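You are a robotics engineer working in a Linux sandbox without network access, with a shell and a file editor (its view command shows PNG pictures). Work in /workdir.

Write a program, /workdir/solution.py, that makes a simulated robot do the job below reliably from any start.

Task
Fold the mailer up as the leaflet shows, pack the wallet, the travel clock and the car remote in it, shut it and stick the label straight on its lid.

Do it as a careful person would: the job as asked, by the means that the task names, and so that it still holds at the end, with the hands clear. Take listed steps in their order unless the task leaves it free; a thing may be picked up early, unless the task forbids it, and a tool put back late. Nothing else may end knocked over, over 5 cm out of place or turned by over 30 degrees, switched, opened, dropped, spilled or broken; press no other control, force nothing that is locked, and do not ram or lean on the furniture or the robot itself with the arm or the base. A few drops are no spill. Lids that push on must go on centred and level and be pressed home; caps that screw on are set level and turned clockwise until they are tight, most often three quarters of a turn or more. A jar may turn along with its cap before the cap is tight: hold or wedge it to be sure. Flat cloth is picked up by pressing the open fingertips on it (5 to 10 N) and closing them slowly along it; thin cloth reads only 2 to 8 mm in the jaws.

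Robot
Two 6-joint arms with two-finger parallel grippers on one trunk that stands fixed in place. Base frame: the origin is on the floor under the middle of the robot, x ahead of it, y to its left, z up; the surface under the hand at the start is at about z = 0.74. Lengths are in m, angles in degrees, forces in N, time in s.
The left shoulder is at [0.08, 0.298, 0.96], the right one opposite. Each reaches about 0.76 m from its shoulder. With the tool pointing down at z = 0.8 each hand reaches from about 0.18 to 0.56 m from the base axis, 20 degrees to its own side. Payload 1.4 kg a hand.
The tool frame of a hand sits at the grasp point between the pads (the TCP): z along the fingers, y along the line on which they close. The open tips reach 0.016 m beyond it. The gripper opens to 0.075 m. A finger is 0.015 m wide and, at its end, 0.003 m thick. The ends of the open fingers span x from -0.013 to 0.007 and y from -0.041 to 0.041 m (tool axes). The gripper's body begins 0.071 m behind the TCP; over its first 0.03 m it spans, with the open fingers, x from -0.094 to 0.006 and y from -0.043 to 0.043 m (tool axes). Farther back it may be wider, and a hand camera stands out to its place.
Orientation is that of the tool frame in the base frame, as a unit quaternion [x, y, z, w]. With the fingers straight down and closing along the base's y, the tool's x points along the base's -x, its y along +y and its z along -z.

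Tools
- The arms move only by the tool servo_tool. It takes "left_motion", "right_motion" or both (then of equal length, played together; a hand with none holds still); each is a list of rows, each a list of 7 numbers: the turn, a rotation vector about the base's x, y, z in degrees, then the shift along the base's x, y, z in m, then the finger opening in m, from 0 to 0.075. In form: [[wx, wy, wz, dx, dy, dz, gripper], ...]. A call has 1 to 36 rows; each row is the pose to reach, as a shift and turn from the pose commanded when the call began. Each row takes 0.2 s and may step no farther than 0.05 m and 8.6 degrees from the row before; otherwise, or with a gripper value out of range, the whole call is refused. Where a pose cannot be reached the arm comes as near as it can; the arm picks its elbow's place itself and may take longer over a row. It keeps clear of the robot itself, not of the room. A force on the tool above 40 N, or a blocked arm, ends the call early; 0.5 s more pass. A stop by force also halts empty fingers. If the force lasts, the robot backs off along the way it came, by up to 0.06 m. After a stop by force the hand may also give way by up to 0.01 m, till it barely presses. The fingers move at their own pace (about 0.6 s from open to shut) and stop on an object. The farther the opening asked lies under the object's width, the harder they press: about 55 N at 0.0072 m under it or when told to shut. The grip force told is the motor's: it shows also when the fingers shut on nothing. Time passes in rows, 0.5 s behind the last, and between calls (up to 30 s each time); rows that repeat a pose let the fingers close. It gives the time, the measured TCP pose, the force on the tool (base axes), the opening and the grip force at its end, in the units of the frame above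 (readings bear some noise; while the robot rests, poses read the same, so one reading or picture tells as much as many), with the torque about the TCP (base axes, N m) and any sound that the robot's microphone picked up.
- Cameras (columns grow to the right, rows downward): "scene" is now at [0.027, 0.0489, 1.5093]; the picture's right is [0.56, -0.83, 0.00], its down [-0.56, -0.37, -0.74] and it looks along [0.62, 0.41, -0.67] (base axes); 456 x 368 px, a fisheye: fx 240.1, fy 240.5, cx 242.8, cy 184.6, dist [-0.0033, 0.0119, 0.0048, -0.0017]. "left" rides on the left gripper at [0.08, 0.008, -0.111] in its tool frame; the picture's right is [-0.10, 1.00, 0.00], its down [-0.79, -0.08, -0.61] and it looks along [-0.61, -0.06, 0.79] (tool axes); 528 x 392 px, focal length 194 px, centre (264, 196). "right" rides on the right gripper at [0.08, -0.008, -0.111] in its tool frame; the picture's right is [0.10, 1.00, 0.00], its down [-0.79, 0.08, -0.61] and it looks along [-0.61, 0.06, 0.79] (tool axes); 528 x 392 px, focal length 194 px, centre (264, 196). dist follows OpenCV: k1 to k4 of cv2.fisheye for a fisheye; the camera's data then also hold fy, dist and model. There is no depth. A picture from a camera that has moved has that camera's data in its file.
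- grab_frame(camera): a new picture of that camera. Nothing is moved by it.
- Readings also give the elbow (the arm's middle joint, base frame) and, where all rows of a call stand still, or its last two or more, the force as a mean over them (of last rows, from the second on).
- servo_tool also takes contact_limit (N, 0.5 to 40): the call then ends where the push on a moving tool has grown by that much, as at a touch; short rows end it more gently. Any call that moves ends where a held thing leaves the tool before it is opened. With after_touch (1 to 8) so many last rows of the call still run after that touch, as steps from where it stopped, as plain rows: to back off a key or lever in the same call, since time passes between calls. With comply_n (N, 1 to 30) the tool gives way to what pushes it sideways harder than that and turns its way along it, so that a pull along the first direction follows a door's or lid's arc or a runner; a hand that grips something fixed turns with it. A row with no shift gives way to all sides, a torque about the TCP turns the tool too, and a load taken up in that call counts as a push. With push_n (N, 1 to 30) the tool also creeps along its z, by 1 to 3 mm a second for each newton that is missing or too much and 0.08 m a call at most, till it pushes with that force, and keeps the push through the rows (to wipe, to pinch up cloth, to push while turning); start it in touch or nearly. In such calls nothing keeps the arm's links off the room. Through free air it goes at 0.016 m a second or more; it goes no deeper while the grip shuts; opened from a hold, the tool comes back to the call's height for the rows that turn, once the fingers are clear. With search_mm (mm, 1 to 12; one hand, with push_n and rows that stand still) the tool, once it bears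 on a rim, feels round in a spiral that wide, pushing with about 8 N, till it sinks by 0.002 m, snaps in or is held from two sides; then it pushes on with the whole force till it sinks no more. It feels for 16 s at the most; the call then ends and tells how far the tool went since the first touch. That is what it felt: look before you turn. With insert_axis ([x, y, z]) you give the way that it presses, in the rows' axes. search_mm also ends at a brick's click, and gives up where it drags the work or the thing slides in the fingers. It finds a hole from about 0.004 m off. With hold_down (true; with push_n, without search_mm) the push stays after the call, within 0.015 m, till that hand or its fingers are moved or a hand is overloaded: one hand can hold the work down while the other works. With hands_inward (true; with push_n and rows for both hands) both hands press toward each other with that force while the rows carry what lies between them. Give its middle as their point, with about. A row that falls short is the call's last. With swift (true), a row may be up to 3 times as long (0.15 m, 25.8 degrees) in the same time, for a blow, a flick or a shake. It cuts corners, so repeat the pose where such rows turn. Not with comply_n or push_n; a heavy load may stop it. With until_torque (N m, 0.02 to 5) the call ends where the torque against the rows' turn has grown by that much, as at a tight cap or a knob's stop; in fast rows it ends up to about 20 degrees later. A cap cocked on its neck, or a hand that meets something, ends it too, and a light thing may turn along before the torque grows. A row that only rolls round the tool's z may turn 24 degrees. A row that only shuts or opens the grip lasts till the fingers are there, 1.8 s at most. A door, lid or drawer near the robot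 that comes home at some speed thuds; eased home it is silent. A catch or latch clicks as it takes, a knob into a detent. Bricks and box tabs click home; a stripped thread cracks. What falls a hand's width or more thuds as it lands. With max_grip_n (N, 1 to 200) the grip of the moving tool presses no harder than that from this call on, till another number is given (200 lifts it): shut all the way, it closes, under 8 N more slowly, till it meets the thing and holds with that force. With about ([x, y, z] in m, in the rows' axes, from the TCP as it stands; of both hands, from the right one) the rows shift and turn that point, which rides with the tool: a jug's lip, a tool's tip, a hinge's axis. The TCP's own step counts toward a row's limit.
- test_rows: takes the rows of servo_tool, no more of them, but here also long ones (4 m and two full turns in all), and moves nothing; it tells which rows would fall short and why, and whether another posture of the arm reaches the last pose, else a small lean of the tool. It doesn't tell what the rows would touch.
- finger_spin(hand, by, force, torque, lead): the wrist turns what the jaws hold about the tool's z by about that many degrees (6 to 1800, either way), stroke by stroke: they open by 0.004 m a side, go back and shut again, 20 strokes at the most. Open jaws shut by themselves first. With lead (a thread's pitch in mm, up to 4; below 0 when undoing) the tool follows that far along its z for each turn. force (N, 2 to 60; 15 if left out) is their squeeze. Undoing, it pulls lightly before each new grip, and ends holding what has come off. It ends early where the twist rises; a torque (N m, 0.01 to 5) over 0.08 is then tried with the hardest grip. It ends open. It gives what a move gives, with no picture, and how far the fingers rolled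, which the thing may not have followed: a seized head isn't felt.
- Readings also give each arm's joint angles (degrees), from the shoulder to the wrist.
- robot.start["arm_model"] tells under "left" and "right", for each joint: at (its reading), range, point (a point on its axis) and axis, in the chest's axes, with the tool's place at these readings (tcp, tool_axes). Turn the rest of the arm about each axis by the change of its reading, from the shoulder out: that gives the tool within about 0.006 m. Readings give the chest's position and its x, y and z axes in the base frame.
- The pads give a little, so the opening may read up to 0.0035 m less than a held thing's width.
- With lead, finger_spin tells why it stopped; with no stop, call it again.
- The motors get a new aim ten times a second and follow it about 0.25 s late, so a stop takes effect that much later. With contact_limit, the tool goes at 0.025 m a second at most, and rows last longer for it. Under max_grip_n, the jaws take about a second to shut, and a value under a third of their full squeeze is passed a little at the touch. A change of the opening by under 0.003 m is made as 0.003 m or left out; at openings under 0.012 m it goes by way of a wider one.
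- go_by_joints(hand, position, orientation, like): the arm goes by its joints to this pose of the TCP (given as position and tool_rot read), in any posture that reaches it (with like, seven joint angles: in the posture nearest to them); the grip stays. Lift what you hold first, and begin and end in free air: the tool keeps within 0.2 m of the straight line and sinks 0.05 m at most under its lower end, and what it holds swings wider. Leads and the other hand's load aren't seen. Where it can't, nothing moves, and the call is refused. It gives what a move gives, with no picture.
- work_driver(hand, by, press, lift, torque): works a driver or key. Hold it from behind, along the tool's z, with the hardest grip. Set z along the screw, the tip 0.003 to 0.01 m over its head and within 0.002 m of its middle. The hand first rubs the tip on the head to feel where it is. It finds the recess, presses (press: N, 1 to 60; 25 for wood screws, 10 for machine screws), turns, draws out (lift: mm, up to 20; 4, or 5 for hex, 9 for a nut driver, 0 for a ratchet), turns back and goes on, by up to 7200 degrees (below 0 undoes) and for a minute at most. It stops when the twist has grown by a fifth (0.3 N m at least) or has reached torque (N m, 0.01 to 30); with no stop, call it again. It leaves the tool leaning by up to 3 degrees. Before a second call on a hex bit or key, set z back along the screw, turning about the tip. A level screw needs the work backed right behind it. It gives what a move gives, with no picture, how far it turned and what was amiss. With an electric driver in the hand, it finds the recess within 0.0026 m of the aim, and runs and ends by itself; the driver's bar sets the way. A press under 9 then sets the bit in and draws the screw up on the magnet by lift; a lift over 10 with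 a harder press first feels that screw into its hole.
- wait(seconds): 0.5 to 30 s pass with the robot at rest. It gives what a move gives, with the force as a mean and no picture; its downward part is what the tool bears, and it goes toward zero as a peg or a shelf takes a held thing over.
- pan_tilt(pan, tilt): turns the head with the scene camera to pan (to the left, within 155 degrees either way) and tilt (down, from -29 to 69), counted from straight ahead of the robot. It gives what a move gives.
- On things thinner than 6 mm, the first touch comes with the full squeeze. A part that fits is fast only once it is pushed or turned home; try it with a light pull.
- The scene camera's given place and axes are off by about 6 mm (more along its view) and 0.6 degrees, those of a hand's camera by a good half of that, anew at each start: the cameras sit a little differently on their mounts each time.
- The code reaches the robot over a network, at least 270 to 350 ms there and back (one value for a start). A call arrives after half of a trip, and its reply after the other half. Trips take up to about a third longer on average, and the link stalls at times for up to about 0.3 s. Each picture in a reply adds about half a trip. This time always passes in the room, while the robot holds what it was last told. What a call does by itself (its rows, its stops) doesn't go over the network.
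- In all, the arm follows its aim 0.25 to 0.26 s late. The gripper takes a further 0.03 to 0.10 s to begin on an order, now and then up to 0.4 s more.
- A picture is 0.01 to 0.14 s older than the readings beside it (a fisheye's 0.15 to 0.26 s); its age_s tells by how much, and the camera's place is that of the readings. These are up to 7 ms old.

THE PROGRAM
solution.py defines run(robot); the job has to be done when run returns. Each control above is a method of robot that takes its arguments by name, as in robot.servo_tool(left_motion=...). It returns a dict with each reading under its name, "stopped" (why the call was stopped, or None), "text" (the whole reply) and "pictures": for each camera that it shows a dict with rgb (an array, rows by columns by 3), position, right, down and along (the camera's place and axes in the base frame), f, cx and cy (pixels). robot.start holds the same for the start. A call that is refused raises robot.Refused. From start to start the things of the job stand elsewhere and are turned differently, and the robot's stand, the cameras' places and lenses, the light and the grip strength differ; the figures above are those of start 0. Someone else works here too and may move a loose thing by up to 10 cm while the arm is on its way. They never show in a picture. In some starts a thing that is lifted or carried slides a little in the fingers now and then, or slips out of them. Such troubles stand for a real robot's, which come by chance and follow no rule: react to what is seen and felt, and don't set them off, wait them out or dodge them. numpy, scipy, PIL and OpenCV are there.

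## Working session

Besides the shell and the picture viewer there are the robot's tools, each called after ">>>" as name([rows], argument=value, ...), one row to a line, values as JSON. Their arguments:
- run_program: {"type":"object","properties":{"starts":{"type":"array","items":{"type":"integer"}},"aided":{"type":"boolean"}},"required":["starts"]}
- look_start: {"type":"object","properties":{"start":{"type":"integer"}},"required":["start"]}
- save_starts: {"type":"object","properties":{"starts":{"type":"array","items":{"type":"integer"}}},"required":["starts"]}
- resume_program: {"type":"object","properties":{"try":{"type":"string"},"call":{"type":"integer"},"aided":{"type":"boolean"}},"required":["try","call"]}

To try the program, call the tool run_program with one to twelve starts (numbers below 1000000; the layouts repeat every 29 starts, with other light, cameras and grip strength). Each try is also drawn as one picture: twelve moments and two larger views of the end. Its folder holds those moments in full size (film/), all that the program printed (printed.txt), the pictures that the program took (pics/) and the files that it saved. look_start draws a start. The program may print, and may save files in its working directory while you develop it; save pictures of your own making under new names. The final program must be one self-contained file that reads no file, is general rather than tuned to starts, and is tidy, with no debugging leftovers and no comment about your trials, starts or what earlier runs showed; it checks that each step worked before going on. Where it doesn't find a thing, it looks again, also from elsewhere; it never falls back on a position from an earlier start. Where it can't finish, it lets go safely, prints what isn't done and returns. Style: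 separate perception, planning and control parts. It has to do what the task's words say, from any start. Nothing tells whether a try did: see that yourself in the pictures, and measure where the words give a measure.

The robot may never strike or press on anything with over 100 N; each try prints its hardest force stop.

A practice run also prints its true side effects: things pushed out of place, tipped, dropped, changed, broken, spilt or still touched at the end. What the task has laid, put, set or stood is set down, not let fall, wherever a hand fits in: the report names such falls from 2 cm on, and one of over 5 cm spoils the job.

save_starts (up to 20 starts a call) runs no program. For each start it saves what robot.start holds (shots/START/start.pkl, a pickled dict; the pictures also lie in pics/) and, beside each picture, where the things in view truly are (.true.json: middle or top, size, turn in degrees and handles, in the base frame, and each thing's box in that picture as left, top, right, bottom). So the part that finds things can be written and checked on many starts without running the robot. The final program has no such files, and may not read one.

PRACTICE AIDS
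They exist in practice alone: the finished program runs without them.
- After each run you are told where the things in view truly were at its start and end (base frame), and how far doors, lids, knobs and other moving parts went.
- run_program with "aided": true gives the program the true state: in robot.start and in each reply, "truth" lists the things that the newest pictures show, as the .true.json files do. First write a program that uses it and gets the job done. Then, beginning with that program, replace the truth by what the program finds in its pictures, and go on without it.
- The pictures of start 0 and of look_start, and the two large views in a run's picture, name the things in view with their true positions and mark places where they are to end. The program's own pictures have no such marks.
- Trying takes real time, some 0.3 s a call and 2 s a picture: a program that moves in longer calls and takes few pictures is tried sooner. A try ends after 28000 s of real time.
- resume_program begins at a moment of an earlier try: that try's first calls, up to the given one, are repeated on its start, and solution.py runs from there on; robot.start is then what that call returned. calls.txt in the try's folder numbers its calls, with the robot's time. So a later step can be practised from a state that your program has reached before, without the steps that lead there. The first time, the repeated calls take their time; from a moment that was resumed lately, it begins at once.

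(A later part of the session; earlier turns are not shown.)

```bash
cd /workdir; cat src/3_planning.py
```

```text
# ======================================================================================================================
# Planning
# ======================================================================================================================

def stance(forward, lean=0, yaw=0, heading=0):
    """Tool axes. With all angles 0 the fingers point down and close along x, and the camera is toward -y. The tool is
    turned by yaw, leant to +x, its tips are swung to +y, and the whole is turned by heading."""
    return rot(Z, heading) @ rot(X, forward) @ rot(Y, lean) @ rot(Z, yaw + 90) @ np.diag([-1., 1, -1])


class Aim:
    """A waypoint of a hand: where a point of the tool is to be, the tool's axes, the opening and the force to exert.

    The tool's point lies between the tips, or on the inner face of finger 1 or -1, edge toward the camera and depth
    behind the tips. The way to it is made at pace mm a row, and it is held for dwell rows.
    """

    def __init__(self, point, axes, grip=0, force=(0, 0, 0), finger=0, edge=0, depth=0, torque=(0, 0, 0), pace=10, dwell=0):
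        self.point, self.axes, self.grip = np.array(point, float), axes, grip
        self.force, self.torque = np.array(force, float), np.array(torque, float)
        self.at = np.array([edge, finger * grip / 2, 16 - depth], float)
        self.pace, self.dwell = pace, dwell

    def but(self, **changes):
        changed = copy.copy(self)
        changed.__dict__.update(changes)
        return changed

    def shifted(self, shift, **changes):
        return self.but(point=self.point + shift, **changes)

    def for_side(self, side):
        """The same waypoint for the right hand, and its mirror image for the left."""
        mirror, swap = np.array([side, 1, 1]), np.array([1, side, 1])
        return self.but(point=mirror * self.point, axes=mirror[:, None] * self.axes * swap, at=swap * self.at,
                        force=mirror * self.force, torque=side * mirror * self.torque)

    def placed(self, pose):
        R, t = frame(pose)
        return self.but(point=apply(R, self.point) + t, axes=R @ self.axes, force=apply(R, self.force),
                        torque=apply(R, self.torque))

    @property
    def tool(self):
        return self.axes, self.point - apply(self.axes, self.at)


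def placed(aims, side, pose):
    return [aim.for_side(side).placed(pose) for aim in aims]


def sweep(make, start, stop, step=5, pace=10, dwell=0):
    """The waypoints that a function makes for evenly spaced values."""
    values = np.linspace(start, stop, int(np.ceil(abs(stop - start) / step)) + 1)
    return [make(value).but(pace=pace, dwell=dwell * (value == stop)) for value in values]


# ---- Room and routes -------------------------------------------------------------------------------------------------

def clearance(middles, radii, shape):
    """How far sets of spheres keep from a shape."""
    return np.min([(solid.distance((middles - t) @ R) - radii).min(-1) for solid, R, t in shape], axis=0)


def room_for(arm, aim, obstacles):
    """The room (mm) that waypoints leave to the obstacles and to the ends of the arm's joints."""
    q = arm.solve(*aim.tool)
    pushed = q + arm.GIVE * arm.torques(arm.links(q), aim.point, aim.force, aim.torque)
    return np.minimum(3 * np.minimum(arm.slack(q), arm.slack(pushed)), clearance(*arm.spheres(q, aim.grip), obstacles))


def find_route(start, goal, samples, room, weights, margin):
    """The shortest way over sample points on which room() keeps a margin, or what it has near the two ends."""
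    ends = np.array([start, goal], float)
    allowed = np.minimum(room(ends) - 2, margin)

    def free(points):
        return room(points) >= np.minimum(margin, (allowed + 0.12 * cdist(points * weights, ends * weights)).min(1))

    def passable(a, b):
        return free(np.linspace(a, b, 3 + int(np.linalg.norm((b - a) * weights) / 12))).all()

    if passable(*ends):
        return ends
    nodes = np.vstack([ends, samples[free(samples)]])
    lengths = cdist(nodes * weights, nodes * weights) + 40
    checked = set()
    for _ in range(400):
        _, previous = dijkstra(lengths, indices=1, return_predecessors=True)
        if previous[0] < 0:
            break
        route = [0]
        while route[-1] != 1:
            route.append(previous[route[-1]])
        for a, b in zip(route, route[1:]):
            if (a, b) not in checked and not passable(nodes[a], nodes[b]):
                lengths[a, b] = lengths[b, a] = np.inf
                break
            checked.add((a, b))
        else:
            return nodes[route]
    return None


def arm_route(hand, goal, grip, obstacles, other):
    """Joint angles by way of which a hand gets to a goal, clear of the obstacles, the table and the other arm."""
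    other_middles, other_radii = other.spheres()

    def room(q):
        middles, radii = hand.arm.spheres(q, grip, hand.load)
        apart = cdist(middles.reshape(-1, 3), other_middles).reshape(*middles.shape[:2], -1) - other_radii
        own = np.linalg.norm(middles[:, 19:, None] - middles[:, None, :5], axis=-1) - radii[:5]
        return np.min([clearance(middles, radii, obstacles), (middles[..., 2] - radii).min(1), 8 * hand.arm.slack(q),
                       (apart.min(2) - radii).min(1), (own.min(2) - radii[19:]).min(1)], axis=0)

    random = np.random.default_rng(0)
    for margin, scatter in ((22, 14), (14, 22), (8, 10), (3, 18)):
        share = np.clip(random.uniform(-0.3, 1.3, (400, 1)), 0, 1)
        samples = hand.q + share * (goal - hand.q) + random.normal(0, scatter, (400, 6)) * random.uniform(0.3, 1.3, (400, 1))
        route = find_route(hand.q, goal, samples, room, np.array([7, 7, 6, 3.5, 3.5, 1.5]), margin)
        if route is not None:
            return route
    raise Trouble('a hand finds no free way')


# ---- Manoeuvres ------------------------------------------------------------------------------------------------------
# Each is a list of waypoints in the mailer's frame, written for the right hand. It begins in free air. A hold ends
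# holding and is left by running it backward; the others end in free air.

def hold_far_outer_wall(press=16):
    def down(z):
        return Aim((-142, 10, z), stance(10, 35), edge=5)

    return [down(50), down(3), down(3).but(force=np.array([-3., 0, -press]), dwell=1)]


def prise_inner_wall(push=8):
    """A fingertip bears on the cut edge of the flat inner wall and takes it up by friction."""
    def edge(x, z, inward=0, down=0, **timing):
        return Aim((x, -22, z), stance(10, 10), 25, (-inward, 0, -down), finger=-1, edge=5, **timing)

    def arc(angle, radius=70.2, effort=1):
        c, s = cs(angle)
        along, across = effort * ramp(angle, [30, 70], [push, 4]), effort * min(1.7, 0.16 * angle)
        return Aim((176 + radius * c, -22, 0.5 + radius * s), stance(10, 10 + 0.1 * angle), 25,
                   (-along * c - across * s, 0, across * c - along * s), finger=-1, edge=5)

    return [edge(256, 60), edge(256, 10), edge(256, 1), edge(256, 1, 0, 1.5, dwell=1), edge(249, 0, 2, 1.5, pace=3),
            edge(246, 0, 4, 3, pace=3, dwell=1), edge(246, 0, push, 3, dwell=4),
            *sweep(arc, 4, 40, 4, pace=4), *sweep(arc, 45, 100, pace=6, dwell=3),
            arc(100, effort=0), arc(100, 95, 0), Aim((215, -22, 115), stance(10, 10), 25, pace=15)]


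def on_inner_wall(angle, forward=0, grip=0, radius=48, press=0, tilt=0, shift=(0, 0, 0), **timing):
    """The jaws round the inner wall, with the base tilted about its front (tilt > 0) or back hinge."""
    c, s = cs(angle)
    hinge, T = np.array([0, -49 if tilt > 0 else 49, 1.5]), rot(X, tilt)
    point = T @ ([175 + radius * c, 0, 2 + radius * s] - hinge) + hinge + shift
    return Aim(point, T @ rot(Y, 90 - angle) @ stance(forward), grip, (0, 0, -press), depth=16, **timing)


def hold_inner_wall(angle, upright=90, press=2):
    return [on_inner_wall(angle, grip=30, radius=110), on_inner_wall(angle, grip=30, dwell=3), on_inner_wall(angle, dwell=3),
            *sweep(lambda a: on_inner_wall(a, press=2), angle + 2, upright), on_inner_wall(upright, press=press, dwell=1)]


TILTS = {'front': (80, -25, 0.4), 'back': (-75, 45, 0.6)}     # the tilt, the hands' lead and the slide per degree


def regrip_inner_wall(before, after):
    return [on_inner_wall(90, before, dwell=1), on_inner_wall(90, before, 12, dwell=2),
            on_inner_wall(90, after, 12, dwell=2), on_inner_wall(90, after, dwell=3)]


def tilt_base(wall):
    """Both hands tip the base over a long wall's hinge, which breaks that crease."""
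    peak, lead, slide = TILTS[wall]

    def at(tilt, press):
        return on_inner_wall(90, lead, press=press, tilt=tilt, shift=(0, slide * tilt, 0))

    return [at(0, 0), *sweep(lambda t: at(t, 5), peak / 16, peak, dwell=3), *sweep(lambda t: at(t, 2), peak * 15 / 16, 0)]


def push_front_wall(angle, peak, x=-50):
    """The shut fingertips push the front wall over from behind."""
    def at(a, effort=1, off=0):
        c, s = cs(a)
        force = effort * ramp(a, [40, 80, 145], [0.5, 3, 3.5])
        if a < 90:
            return Aim((x, -52 - 72 * c - 1.5 * s - off, 72 * s - 13.5), stance(18, 15, 90), force=(0, force, 0))
        return Aim((x, -49 - 57 * c - 4.5 * s, 1.5 + 57 * s - 3 * c), stance(18, 15, 90), force=(0, force * s, force * c))

    first = at(angle, 0, 15)
    return [first.shifted((0, 0, 85 - first.point[2])), first, at(angle, 0), *sweep(at, angle + 5, peak, pace=6, dwell=3),
            *sweep(lambda a: at(a, 0), peak - 5, 70, 10), Aim((x, -90, 130), stance(18, 15, 90), pace=20)]


def push_back_wall(angle, peak):
    """One finger, reaching in from the side behind the lid, pushes lid and back wall over."""
    def at(a, effort=1, x=62, off=0):
        c, s = cs(a)
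        normal = np.array([0, -s, c])
        along = stance(ramp(a, [35, 90, 130, 155], [25, 0, 5, -8]), ramp(a, [35, 90, 145], [55, 55, 35]))[:, 2]
        closing = np.array([0, -cs(min(a, 135))[1], cs(min(a, 135))[0]])
        closing = unit(closing - along * (along @ closing))
        gap = 1.5 + off + (83 - x) * max(0, -along @ normal) / abs(along[0])
        return Aim(np.array([x, 49 + 192 * c, 1.5 + 192 * s]) - gap * normal, np.stack([np.cross(closing, along), closing, along], 1),
                   50, effort * ramp(a, [35, 80, 145], [0.3, 1.2, 1.3]) * normal, finger=-1)

    return [at(angle, 0, 125, 16), at(angle, 0, off=16), at(angle, 0), *sweep(at, angle + 5, peak, pace=12, dwell=3),
            *sweep(lambda a: at(a, 0), peak - 5, 80, pace=15), at(80, 0, off=20), at(80, 0, 170, 20).but(pace=20)]


def hold_front_wall(angle, press=16):
    def at(a, grip, up=0, down=0, **timing):
        c, s = cs(a)
        return Aim((38 + up / 2, -49 - (32 + up) * c, 1.5 + (32 + up) * s), rot(X, 90 - a) @ stance(0, 28, 90), grip,
                   (0, 0, -down), **timing)

    return [at(angle, 30, 110, pace=20), at(angle, 30, dwell=3), at(angle, 0, dwell=3), at(90, 0, down=min(press, 4)),
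            at(90, 0, down=press, dwell=1)]


def shut_tips():
    depth = np.arange(0, 50, 1.5)
    front, back = np.interp(depth, [0, 56], [-7, -52]), np.interp(depth, [0, 76], [6, 10])
    thickness = np.interp(depth, [0, 20, 40, 55], [3, 7, 12, 18])
    return np.concatenate([np.stack([x, k * thickness, -depth], 1) for x in (front, back, (front + back) / 2) for k in (1, -1)])


def behind_panel(name, folds, spot, axes, force=0., off=0., inward=0.):
    """The shut fingers just touching a panel's outer face near a spot of the flat blank."""
    R, t = panel_frames(folds)[name]
    skin = shut_tips() @ axes.T @ R
    outline = np.float32(PANELS[name].solid.outline)
    over = np.array([cv2.pointPolygonTest(outline, tuple(map(float, p)), False) > 0 for p in skin[:, :2] + spot])
    over[0] = True
    return Aim(R @ [*spot, -skin[over, 2].max() - off] + t, axes, force=force * R[:, 2] - inward * R[:, 0])


def fold_ear(wall, wall_angle, peak):
    """The shut fingers push an ear round from behind, past its place, as it springs back."""
    def at(a, effort=1, out=37, up=38, off=0):
        force = effort * ramp(a, [0, 15, 150], [0, 1.8, 2.8])
        give = 0.18 * force * cs(a)[0] * up if wall_angle < 85 else 0
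        if wall == 'front':
            axes = stance(*(ramp(a, [0, 60, 150], ys) for ys in ([28, 32, 25], [30, 30, 52], [-45, -45, -25])))
            spot, inward = (95 + out, -49 - up), 0
        else:
            axes = stance(50, ramp(a, [0, 20, 110, 150], [30, 24, 26, 12]), ramp(a, [0, 20, 60, 110, 150], [-38, -30, -30, -15, 0]))
            spot, inward = (95 + out, 49 + up), effort * ramp(a, [0, 10, 30, 50], [0, 1.5, 1.5, 0])
        ear = part(RIGHT, f'{wall} ear')
        return behind_panel(ear, {wall: wall_angle + give, ear: a}, spot, axes, force, off, inward)

    if wall == 'front':
        approach = [at(0, up=100, off=15), at(0, off=12)]
    else:
        approach = [Aim((200, 60, 110), stance(50, 30, -38)), at(0, 0, 60, 50, 14).but(pace=20), at(0, 0, off=4).but(dwell=2)]
    return [*approach, *sweep(at, 5, peak, pace=5, dwell=3), *sweep(lambda a: at(a, 0), peak - 8, 70, 10),
            at(70, 0, up=100, off=10)]


def hoist_side(inner):
    """The jaws take the inner wall and draw the outer wall up by it, which breaks the outer wall's crease."""
    def at(outer, fold, grip=0, push=0, radius=48, **timing):
        (c, s), (c2, s2) = cs(outer), cs(outer + fold)
        return Aim((98 + 77 * c + radius * c2, 0, 2 + 77 * s + radius * s2), rot(Y, 90 - outer - fold) @ stance(35), grip,
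                   (-push * c, 0, -push * s), depth=16, **timing)

    return [at(0, inner, 30, radius=110), at(0, inner, 30, dwell=2), at(0, inner, dwell=3),
            *sweep(lambda a: at(0, a), inner + 3, 80), *sweep(lambda a: at(a, 80), 5, 20),
            *sweep(lambda a: at(a, 100 - a, push=3), 25, 70, dwell=3),
            *sweep(lambda a: at(a, ramp(a, [35, 65], [50, 35])), 65, 35), at(35, 50, 30, dwell=3), at(35, 50, 30, radius=110, pace=20)]


def on_roll(z, grip, press=0, x=95, swing=0, heel=0, **timing):
    """The palm on the rolled-over side, a finger each side of it. heel is the inner tip's push against the palm."""
    axes = rot(Y, -swing) @ stance(44)
    return Aim((x, -32, z), axes, grip, (0, 0, -press), edge=8, depth=76, torque=np.cross(axes @ [-0.008, 0, 0.073], (heel, 0, 0)),
               **timing)


def roll_side():
    """The open jaws catch outer and inner wall as a V, stand it up and close it."""
    def fork(x, z, lean, grip=75, force=(0, 0, 0), y=5, **timing):
        return Aim((x, y, z), rot(Y, lean) @ stance(36), grip, force, finger=1, **timing)

    def vee(outer, fold, height, push):
        up, inward = cs(outer), cs(outer + 90)
        top = [98, 1.5] + 72 * up + 6 * cs(outer + ramp(fold, [105, 170], [12, 55]))
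        inner_tip = top + 48 * cs(outer + fold) + 2 * cs(outer + fold - 90)
        across = [98, 1.5] + height * up - 1.5 * inward - inner_tip
        return fork(*inner_tip, -bearing(*across), np.hypot(*across), (push * inward[0], 0, push * inward[1]),
                    ramp(fold, [105, 170], [5, 10]))

    return [fork(200, 150, 30, 20), fork(197, 90, 30, 20, pace=20, dwell=2), fork(170, 94, 40, 45, pace=6),
            fork(134, 97, 50, force=(-1, 0, 0), pace=6), fork(112, 83, 50, force=(-1, 0, -1), pace=6, dwell=2),
            vee(45, 105, 66, 1).but(pace=6, dwell=4),
            *sweep(lambda a: vee(a, ramp(a, [45, 65], [105, 98]), ramp(a, [45, 70], [66, 55]), 2), 50, 90, pace=5, dwell=2),
            *sweep(lambda f: vee(90, f, ramp(f, [100, 165], [55, 29]), 1), 105, 165, pace=4, dwell=3), on_roll(88, 16, dwell=3)]


def lean_on_roll(press):
    """The palm presses the roll down while the inner finger alone leans on the inner wall."""
    return [on_roll(84, 26, x=97), on_roll(76, 26, x=97, pace=5), on_roll(75, 26, 10, 97, pace=5, dwell=2),
            on_roll(75, 26, 10, 96, 8, 6, dwell=2), on_roll(75, 26, press, 96, 8, 10, dwell=2)]


def leave_roll():
    return [on_roll(78, 26, x=96, dwell=1), on_roll(90, 26), on_roll(170, 26, pace=20).shifted((0, -28, 0))]


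def on_tuck(grip, press=0, up=0, angle=0, **timing):
    c, s = cs(angle)
    return Aim((45 + up, 49 - (32 + up) * s, 167.5 + (32 + up) * c), rot(X, angle) @ stance(0, 50, 90), grip, (0, 0, -press), **timing)


def hold_tuck():
    return [on_tuck(30, up=50, pace=20), on_tuck(30, dwell=3), on_tuck(0, dwell=3), on_tuck(0, 8, dwell=1)]


def fold_wing(peak):
    def at(a, effort=1, out=48, up=55, off=0):
        marks = [0, 40, 100, 160]
        axes = stance(0, ramp(a, marks, [42, 48, 52, 65]), 30, ramp(a, marks, [-22, -25, -30, -50]))
        wing = part(RIGHT, 'wing')
        return behind_panel(wing, {'back': 90, wing: a}, (87 + out, 120 + up), axes, effort * ramp(a, [0, 15, 160], [0, 3.5, 3]), off)

    return [Aim((210, 70, 170), stance(0, 45, 30, -25)), at(0, 0, 90, off=20).but(pace=20), at(0, 0, off=12).but(pace=20),
            *sweep(at, 5, peak, pace=6, dwell=3), *sweep(lambda a: at(a, 0), peak - 10, 80, 10), at(80, 0, off=20),
            at(80, 0, up=120, off=70)]


def hold_wing(angle):
    c, s = cs(angle)
    axes = rot(Z, 90 - angle) @ stance(55)
    at = Aim((87 + 42 * c, 49 - 42 * s, 124.5), axes, dwell=3)
    return [at.shifted(-90 * axes[:, 2], grip=25, dwell=0, pace=20), at.but(grip=25), at, at.but(force=np.array([0., 0, -2]), dwell=1)]


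def crease_tuck():
    """From the hold on the tuck flap, bends it forward and lets go."""
    return [*sweep(lambda a: on_tuck(0, 6, angle=a), 0, 70, pace=8, dwell=2), *sweep(lambda a: on_tuck(0, angle=a), 65, 45, pace=8),
            on_tuck(30, angle=45, dwell=2), on_tuck(30, up=55, angle=45, pace=20), on_tuck(75, up=55, angle=20, pace=20)]


def lid_points(lid, tuck, on_flap, on_lid):
    """(y, z) of two points on the outer faces of the tuck flap and of the lid, so far from the crease between them."""
    crease = np.array([49, 72.5]) + 95 * cs(lid + 90)
    return crease + on_flap * cs(lid + tuck + 90) + 1.5 * cs(lid + tuck), crease - on_lid * cs(lid + 90) + 1.5 * cs(lid)


def across_lid(point, forward, grip, force, finger=1, lean=25):
    return Aim((0, *point), rot(X, forward) @ stance(0, lean, 90), grip, (0, *force), finger=finger, edge=5, pace=8)


def push_tuck(angle, effort=1., off=0, radius=42):
    """The front finger on the tuck flap, the other behind the lid."""
    c, s = cs(angle)
    point = lid_points(0, angle, radius, 0)[0] + [ramp(angle, [50, 90], [2, 0]), 0] + off * cs(angle)
    force = effort * ramp(angle, [38, 70], [1, 5.5])
    return across_lid(point, ramp(angle, [60, 115], [0, -8]), 75, (-0.8 * force * c, -force * s), lean=ramp(angle, [35, 100], [52, 48]))


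def fold_tuck():
    return [push_tuck(15, 0, 20, 85).but(pace=20), push_tuck(38, 0, 15).but(pace=20, dwell=2), *sweep(push_tuck, 40, 140, pace=8, dwell=3),
            *sweep(lambda a: push_tuck(a, 0), 130, 80, 10, pace=8), push_tuck(80, 0, 8, 34).but(dwell=2),
            *sweep(lambda a: push_tuck(a, ramp(a, [80, 120], [0, 0.5]), radius=34), 80, 115, pace=8, dwell=2)]


def clasp_lid(lid, wider=0, push=0):
    """The jaws round the V of lid and tuck flap."""
    on_flap, on_lid = lid_points(lid, 122, 34, 22)
    across = on_lid - on_flap
    return across_lid(on_flap, bearing(*across), np.hypot(*across) + wider, (0.3 * push, -push - ramp(lid, [0, 20], [0, 4])),
                      lean=ramp(lid, [5, 50], [48, 28]))


def push_lid(lid, press, forward=0, grip=60):
    return across_lid(lid_points(lid, 0, 0, 24)[1], forward, grip, (0, -press), finger=-1)
```

```bash
cd /workdir; cat dev/harness.py dev/ld.py dev/util.py dev/view.py dev/lib0.py dev/lib1.py
```

```text
import numpy as np, pickle, time, traceback
from scipy.spatial.transform import Rotation as Rot
from kin import *
class Rec:
    def __init__(s,robot):
        s.r=robot; s.start=robot.start; s.Refused=robot.Refused; s.log=[('start',{},robot.start)]
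    def __getattr__(s,n):
        f=getattr(s.r,n)
        def g(**k):
            r=f(**k); s.log.append((n,k,r)); return r
        return g
    def dump(s): pickle.dump(s.log,open('log.pkl','wb'))
def rv(R): return Rot.from_matrix(R).as_rotvec()
def mat(v): return Rot.from_rotvec(v).as_matrix()
def orient(tilt,az,yaw):
    """tool down, turned by yaw about the vertical, then tipped by tilt so that the tips point toward azimuth az"""
    ax=np.array([np.sin(D(az)),-np.cos(D(az)),0]); return mat(ax*D(tilt))@rz(D(yaw))@DOWN
import sys,glob,pickle,time; sys.path.insert(0,'/workdir/dev')
for _f in sorted(glob.glob('/workdir/src/[0-9]*.py')): exec(compile(open(_f).read(),_f,'exec'))
np.set_printoptions(suppress=True,precision=2,linewidth=200)
from view import sheet, runlog, pics
from util import camR, truth, load
def overlay(p,shape,scale=2,col=(255,255,0),im=None):
    if im is None: im=cv2.resize(np.clip(p.rgb,0,255).astype(np.uint8),None,fx=scale,fy=scale,interpolation=cv2.INTER_CUBIC)
    o,l,u,n=p.silhouette(shape)
    for a in u: cv2.circle(im,tuple((((a+.5)*scale-.5)*8).astype(int)),5,col,-1,cv2.LINE_AA,3)
    return im
NOARMS=(np.zeros((0,3)),np.zeros(0))
import numpy as np, cv2, pickle, json
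from scipy.spatial.transform import Rotation as Rot
def load(s): return pickle.load(open(f'/workdir/shots/{s}/start.pkl','rb'))
def truth(s):
    T={}
    for c in ['scene','left','right']:
        for t in json.load(open(f'/workdir/shots/{s}/pics/000_{c}.true.json'))['things']: T[t['name']]=t
    return T
def camR(p):
    R=np.array([p['right'],p['down'],p['along']],float).T
    u,_,v=np.linalg.svd(R); return u@v
def project(p,P):
    P=np.asarray(P,float); X=(P-np.asarray(p['position']))@camR(p)
    if p.get('model')=='fisheye':
        r=np.hypot(X[...,0],X[...,1]); th=np.arctan2(r,X[...,2]); k=p['dist']
        d=th*(1+k[0]*th**2+k[1]*th**4+k[2]*th**6+k[3]*th**8)/np.maximum(r,1e-9)
        return np.stack([p['f']*d*X[...,0]+p['cx'],p['fy']*d*X[...,1]+p['cy']],-1)
    z=np.maximum(X[...,2],1e-6)
    return np.stack([p['f']*X[...,0]/z+p['cx'],p['f']*X[...,1]/z+p['cy']],-1)
def ray(p,uv):
    uv=np.asarray(uv,float)
    x=(uv[...,0]-p['cx'])/p['f']; y=(uv[...,1]-p['cy'])/p.get('fy',p['f'])
    if p.get('model')=='fisheye':
        d=np.hypot(x,y); th=d.copy(); k=p['dist']
        for _ in range(10): th=d/(1+k[0]*th**2+k[1]*th**4+k[2]*th**6+k[3]*th**8)
        s=np.sin(th)/np.maximum(d,1e-9); v=np.stack([x*s,y*s,np.cos(th)],-1)
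    else: v=np.stack([x,y,np.ones_like(x)],-1)
    return v@camR(p).T
def onplane(p,uv,z):
    v=ray(p,uv); o=np.asarray(p['position']); return o+v*((z-o[2])/v[...,2])[...,None]
def topview(p,z=0.741,x0=0.05,x1=0.95,y0=-0.75,y1=0.75,res=0.002):
    xs=np.arange(x1,x0,-res); ys=np.arange(y1,y0,-res)
    X,Y=np.meshgrid(xs,ys,indexing='ij'); uv=project(p,np.stack([X,Y,np.full_like(X,z)],-1)).astype(np.float32)
    return cv2.remap(p['rgb'],uv[...,0],uv[...,1],cv2.INTER_CUBIC)
import pickle, numpy as np, cv2, glob, sys
def runlog(n):
    d=sorted(glob.glob(f'/workdir/runs/{int(n):03d}_*'))[0]
    return pickle.load(open(d+'/log.pkl','rb'))
def pics(log):
    """(call index, camera, picture, last readings)"""
    out=[]; last=log[0][2]
    for i,(n,k,r) in enumerate(log):
        if 'left_position' in r: last=r
        for c,p in r.get('pictures',{}).items(): out.append((i,c,p,last))
    return out
def sheet(ims,path,cols=4,scale=1.0,labels=None):
    ims=[cv2.resize(np.ascontiguousarray(i),None,fx=scale,fy=scale,interpolation=cv2.INTER_AREA if scale<1 else cv2.INTER_CUBIC) for i in ims]
    h=max(i.shape[0] for i in ims); w=max(i.shape[1] for i in ims); rows=(len(ims)+cols-1)//cols
    W=np.zeros((rows*h,min(cols,len(ims))*w,3),np.uint8)
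    for k,i in enumerate(ims):
        if i.ndim==2: i=np.dstack([i]*3)
        i=i.copy()
        if labels is not None: cv2.putText(i,str(labels[k]),(4,16),0,0.5,(255,255,0),1,cv2.LINE_AA)
        W[k//cols*h:k//cols*h+i.shape[0],k%cols*w:k%cols*w+i.shape[1]]=i
    cv2.imwrite(path,W[...,::-1])
"""experiment library"""
import numpy as np, cv2, pickle, time, re
from scipy.optimize import least_squares
from scipy.spatial.transform import Rotation as Rot
from kin import *
from harness import Rec, orient, mat, rv
import flatfit as ff
from util import camR, project, ray, onplane
np.set_printoptions(suppress=True,linewidth=200,precision=3)
CAM={h:(mat(D(v)),np.array([0.08,0.008*SIDE[h],-0.111])) for h,v in (('left',[-28.47,-31.35,91.76]),('right',[-30.6,-27.71,81.09]))}
K=np.array([194.55,263.5,195.5,0]); SAG=D([0,0.05,0.05,0.48,1.1,1.1]); TZ=0.74
def grav(h,a):
    p,R,P,A=chain(h,a)
    C=np.array([(P[1]+P[2])/2,(P[2]+P[3])/2,(P[3]+P[4])/2,P[4],P[4]+R@[0.005,0,0.08]]); m=np.array([1.47,0.98,0.47,0.4,0.7])*9.81
    out=np.zeros(6)
    for j in range(1,6):
        d=m[j-1:]@(C[j-1:]-P[j]); out[j]=-d[1]*A[j,0]+d[0]*A[j,1]
    return out
class Arm:
    def __init__(s,h): s.h=h; s.x=np.zeros(18); s.b0=np.array([0.06,0.3*SIDE[h],0.96]); s.cmd=None; s.g=0.075; s.goal=None
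    def pose(s,a,x=None,tau=None):
        x=s.x if x is None else x
        p,T=fk(s.h,a+D(x[:6])+SAG*(grav(s.h,a) if tau is None else tau)); B=mat(D(x[12:15]))
        return B@(p-s.b0)+s.b0+x[15:18]/1000,B@T
    def cam(s,a,x=None,tau=None):
        x=s.x if x is None else x
        p,T=s.pose(a,x,tau); return T@mat(D(x[6:9]))@CAM[s.h][0],p+T@(CAM[s.h][1]+x[9:12]/1000)
    def solve(s,p,R,F=None):
        if F is not None:
            a,m=s.solve(p,R); t,T,P,A=chain(s.h,a); t=t+T@[0,0,0.016]
            return a+(np.cross(t-P,F)*A).sum(1)/STIFF,m
        B=mat(D(s.x[12:15])); a,m=ik(s.h,B.T@(np.asarray(p)-s.b0-s.x[15:18]/1000)+s.b0,B.T@R)
        a=a-D(s.x[:6]); return a-SAG*grav(s.h,a),m
STIFF=np.array([80,80,80,16,11.5,11.])
PRIOR=np.r_[0.7,1,1,1.5,1.5,3,[.25]*3,[3.5]*3,[.5]*3,[5]*3]
class Bot:
    def __init__(s,robot):
        s.r=Rec(robot); s.last=robot.start; s.arm={h:Arm(h) for h in SIDE}; s.box=np.zeros(3)
    def save(s,name):
        pickle.dump((s.arm,s.box,len(s.r.log)-1+getattr(s,'n0',0),{k:v for k,v in s.__dict__.items() if k.startswith('k_')}),open(name+'.pkl','wb')); print('CHECKPOINT',name,len(s.r.log)-1+getattr(s,'n0',0))
    def load(s,path): s.arm,s.box,s.n0,ex=pickle.load(open(path,'rb')); s.__dict__.update(ex)
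    def q(s,h):
        a=ik(h,np.array(s.last[h+'_position']),Rot.from_quat(s.last[h+'_tool_rot']).as_matrix())[0]
        return 0.5*(a+joints(h,s.last[h+'_joint angles']))
    def anchor(s,h,p,R):
        s.last=s.r.go_by_joints(hand=h,position=list(map(float,p)),orientation=Rot.from_matrix(R).as_quat().tolist()); s.arm[h].cmd=ik(h,np.array(p),R)[0]; s.arm[h].goal=(np.array(p,float),R)
    def play(s,paths,hold=1,**kw):
        """paths: hand -> list of (joint angles, grip)"""
        n=max(len(v) for v in paths.values())+hold
        paths={h:list(v)+[v[-1]]*(n-len(v)) for h,v in paths.items()}
        i=0
        while i<n:
            args={}
            for h,v in paths.items():
                p0,R0=fk(h,s.arm[h].cmd); rows=[]
                for a,g in v[i:i+36]:
                    p,R=fk(h,a); rows.append([*map(float,np.degrees(rv(R@R0.T))),*map(float,p-p0),float(g)])
                args[h+'_motion']=rows; s.arm[h].cmd,s.arm[h].g=v[i:i+36][-1]
            s.last=s.r.servo_tool(**args,**kw)
            if s.last['stopped']:
                if 'held thing' not in s.last['stopped']: raise RuntimeError(s.last['stopped'])
                print('STOP',s.last['stopped'][:60]); back={}; i+=int(re.search(r'row (\d+)',s.last['stopped'])[1])
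                for h,A in s.arm.items():
                    if h in paths: A.cmd,A.g=paths[h][i-1]
                    a=ik(h,np.array(s.last[h+'_position']),Rot.from_quat(s.last[h+'_tool_rot']).as_matrix())[0]; back[h]=[(a+(A.cmd-a)*k/5,A.g) for k in range(1,6)]; A.cmd=a
                Bot.play(s,back)
            else: i+=36
            for k in s.last:
                if not k.startswith(('left_','right_','chest','head pan','stopped','text','time_s','truth','pictures','stops so')) and 'joints allow' not in k: print('NOTE',k,s.last[k])
                if 'out of reach' in k: raise RuntimeError(k)
        return s.last
    def jpath(s,h,p,R,g=None,v=0.04):
        A=s.arm[h]; a0=A.cmd; a1,m=A.solve(p,R); g=A.g if g is None else g
        if m<0: print('UNREACHABLE',h,p,np.degrees(a1))
        for n in range(1,100):
            Q=[a0+(a1-a0)*i/n for i in range(n+1)]; P=[fk(h,a) for a in Q]
            if all(np.linalg.norm(P[i][0]-P[i+1][0])<v and np.linalg.norm(rv(P[i][1]@P[i+1][1].T))<D(8) for i in range(n)): break
        A.goal=(np.array(p,float),R); return [(a,g) for a in Q[1:]]
    def lpath(s,h,way,v=0.01,w=6,g=None):
        A=s.arm[h]; out=[]; g=A.g if g is None else g
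        for wp in way:
            p,R=wp[:2]; g=wp[2] if len(wp)>2 and wp[2] is not None else g; F0=getattr(A,'F',np.zeros(3)); F=np.array(wp[3],float) if len(wp)>3 else np.zeros(3); A.F=F
            p0,R0=A.goal; p=np.array(p,float); d=rv(R@R0.T); n=max(1,int(np.ceil(max(np.linalg.norm(p-p0)/v,np.linalg.norm(d)/D(w),np.linalg.norm(F-F0)/2.5))))
            for i in range(1,n+1):
                a,m=A.solve(p0+(p-p0)*i/n,mat(d*i/n)@R0,F0+(F-F0)*i/n); out.append((a,g))
                if m<0: print('UNREACHABLE',h,p,np.degrees(a))
            A.goal=(p,R)
        return out
    def go(s,h,p,R,g=None): return s.play({h:s.jpath(h,p,R,g)},2)
    def line(s,h,way,v=0.01,g=None,hold=2,**kw): return s.play({h:s.lpath(h,way,v,g=g)},hold,**kw)
    def pic(s,c):
        p=s.r.grab_frame(camera=c)['pictures'][c]
        if c in SIDE: p['q']=s.q(c); p['pose']=s.arm[c].cam(p['q'])
        p['tools']={h:s.arm[h].pose(s.q(h))+(s.last[h+'_width'],) for h in SIDE}; p['box']=s.box.copy()
        return p
    def calibrate(s,box):
        s.box=np.array(box,float); P,N=ff.samples(); obs=[]; rng=np.random.default_rng(0)
        M=rz(box[2]); c=np.array([box[0],box[1],TZ]); mid=c+M@[0,0.05,0]
        for h in SIDE:
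            sd=SIDE[h]; s.go(h,[0.33,0.15*sd,0.97],DOWN)
            for tilt,az,yaw,z in [(0,0,0,.95),(35,-90,-30,.9),(35,0,0,.97),(20,-45,-120,.92),(30,60,-90,.9),(10,180,-45,.88),(40,-120,-70,.95),(25,-45,45,.95)]:
                R=orient(tilt,az*sd,yaw*sd); v=R@[-0.2,0,0.98]; p=mid+v*(z-TZ)/v[2]-R@[0.05,0,0]; p[2]=z
                if s.arm[h].solve(p,R)[1]<0.05: print('skip',h,tilt,az,yaw); continue
                s.go(h,p,R); pc=s.pic(h); Rc,o=pc['pose']
                Rc,o,good,q,n,r=ff.fitpose(pc['rgb'],M.T@Rc,M.T@(o-c),K,P,N)
                if good.sum()>120 and r.std()<0.5: obs.append((h,pc['q'],Rc,o,grav(h,pc['q'])))
                else: print('bad fit',good.sum(),r.std())
            s.go(h,[0.33,0.15*sd,0.97],DOWN); s.go(h,[0.25,0.45*sd,1.0],orient(0,0,30*sd))
        def res(x):
            M=rz(box[2]+x[38]/1000); c=np.array([box[0]+x[36]/1000,box[1]+x[37]/1000,TZ]); out=[]
            for h,a,Rc,o,tau in obs:
                R2,o2=s.arm[h].cam(a,x[:18] if h=='left' else x[18:36],tau)
                out+=list((o2-M@o-c)*1000/0.45)+list(np.degrees(rv(R2@(M@Rc).T))/0.07)
            return np.r_[out,x[:18]/PRIOR,x[18:36]/PRIOR,x[36:]/np.array(s.boxprior)]
        x=least_squares(res,np.zeros(39)).x; print('cal',len(obs),res(x)[:-39].std(),x[36:]); print(x[:18]); print(x[18:36])
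        s.arm['left'].x=x[:18]; s.arm['right'].x=x[18:36]; s.box=s.box+x[36:]/1000
        for h in SIDE: s.arm[h].goal=s.arm[h].pose(s.arm[h].cmd)
    boxprior=[0.5,0.5,3]
    def W(s,p): return rz(s.box[2])@(np.array(p,float)/1000)+[s.box[0],s.box[1],TZ]
    def B(s,p): return rz(s.box[2]).T@(p-np.array([s.box[0],s.box[1],TZ]))*1000
    def tip(s,h,pb,tilt,az,yaw,pt=(0,0,0.016)):
        """tool pose with tool point pt at the box-frame point pb (mm); az, yaw in the frame in which the box stands at -90"""
        R=rz(s.box[2]+np.pi/2)@orient(tilt,az,yaw); return s.W(pb)-R@np.array(pt),R
    def where(s,h,pt=(0,0,0.016)):
        p,R=s.arm[h].pose(s.q(h)); return s.B(p+R@np.array(pt)).round(1)
    def rep(s,h,tag=''):
        A=s.arm[h]; print(tag,h[0],'cmd',s.B(A.goal[0]+A.goal[1]@[0,0,0.016]).round(1),'is',s.where(h),'dq',np.degrees(s.q(h)-A.cmd).round(2),'F',(rz(s.box[2]).T@s.last.get(h+'_mean force',s.last[h+'_contact_force'])).round(1),'w',s.last[h+'_width'])
    def truth(s):
        print('  truth',' '.join(''.join(w[0] for w in t['name'].split()[1:])+'=%.0f'%t['now'] for t in s.last.get('truth',[]) if abs(t.get('now',0))>0.6),[(t['centre'],t['yaw'],t['tilt']) for t in s.last.get('truth',[]) if t['name']=='mailer'])
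"""experiment library, with friction feed-forward"""
from lib0 import *
import lib0
LAG=D([0.15,0.28,0.24,0.17,0.22,0.2])
class Bot(lib0.Bot):
    verbose=False
    def play(s,paths,hold=1,**kw):
        out={}
        for h,v in paths.items():
            A=s.arm[h]; des=getattr(A,'des',A.cmd); sg=getattr(A,'sg',np.zeros(6)); o=[]
            for it in v:
                a,g=it[:2]; a0=it[2] if len(it)>2 else a
                sg=np.clip(sg+(a0-des)/D(0.08),-1,1); des=a0; o.append((a+sg*LAG,g))
            A.des,A.sg=des,sg; out[h]=o
        return super().play(out,hold,**kw)
    def lpath(s,h,way,v=0.01,w=6,g=None):
        A=s.arm[h]; out=[]; g=A.g if g is None else g
        for wp in way:
            p,R=wp[:2]; g=wp[2] if len(wp)>2 and wp[2] is not None else g; F0=getattr(A,'F',np.zeros(3)); F=np.array(wp[3],float) if len(wp)>3 else np.zeros(3); A.F=F
            p0,R0=A.goal; p=np.array(p,float); d=rv(R@R0.T); n=max(1,int(np.ceil(max(np.linalg.norm(p-p0)/v,np.linalg.norm(d)/D(w),np.linalg.norm(F-F0)/2.5)-1e-6)))
            for i in range(1,n+1):
                pi,Ri=p0+(p-p0)*i/n,mat(d*i/n)@R0
                a,m=A.solve(pi,Ri,F0+(F-F0)*i/n); out.append((a,g,A.solve(pi,Ri)[0]))
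                if m<0: raise RuntimeError('UNREACHABLE %s %s %s'%(h,p,np.degrees(a).round()))
            A.goal=(p,R)
        return out
    def Fb(s,f): return rz(s.box[2])@np.array(f,float)
    def rep(s,h,tag=''):
        A=s.arm[h]; print(tag,h[0],'cmd',s.B(A.goal[0]+A.goal[1]@[0,0,0.016]).round(1),'is',s.where(h),'F',(rz(s.box[2]).T@s.last.get(h+'_mean force',s.last[h+'_contact_force'])).round(1),'w',s.last[h+'_width'],s.last.get('sound',''))
    def ang(s):
        return {''.join(w[0] for w in t['name'].split()[1:]):t['now'] for t in s.last.get('truth',[]) if 'now' in t}
```

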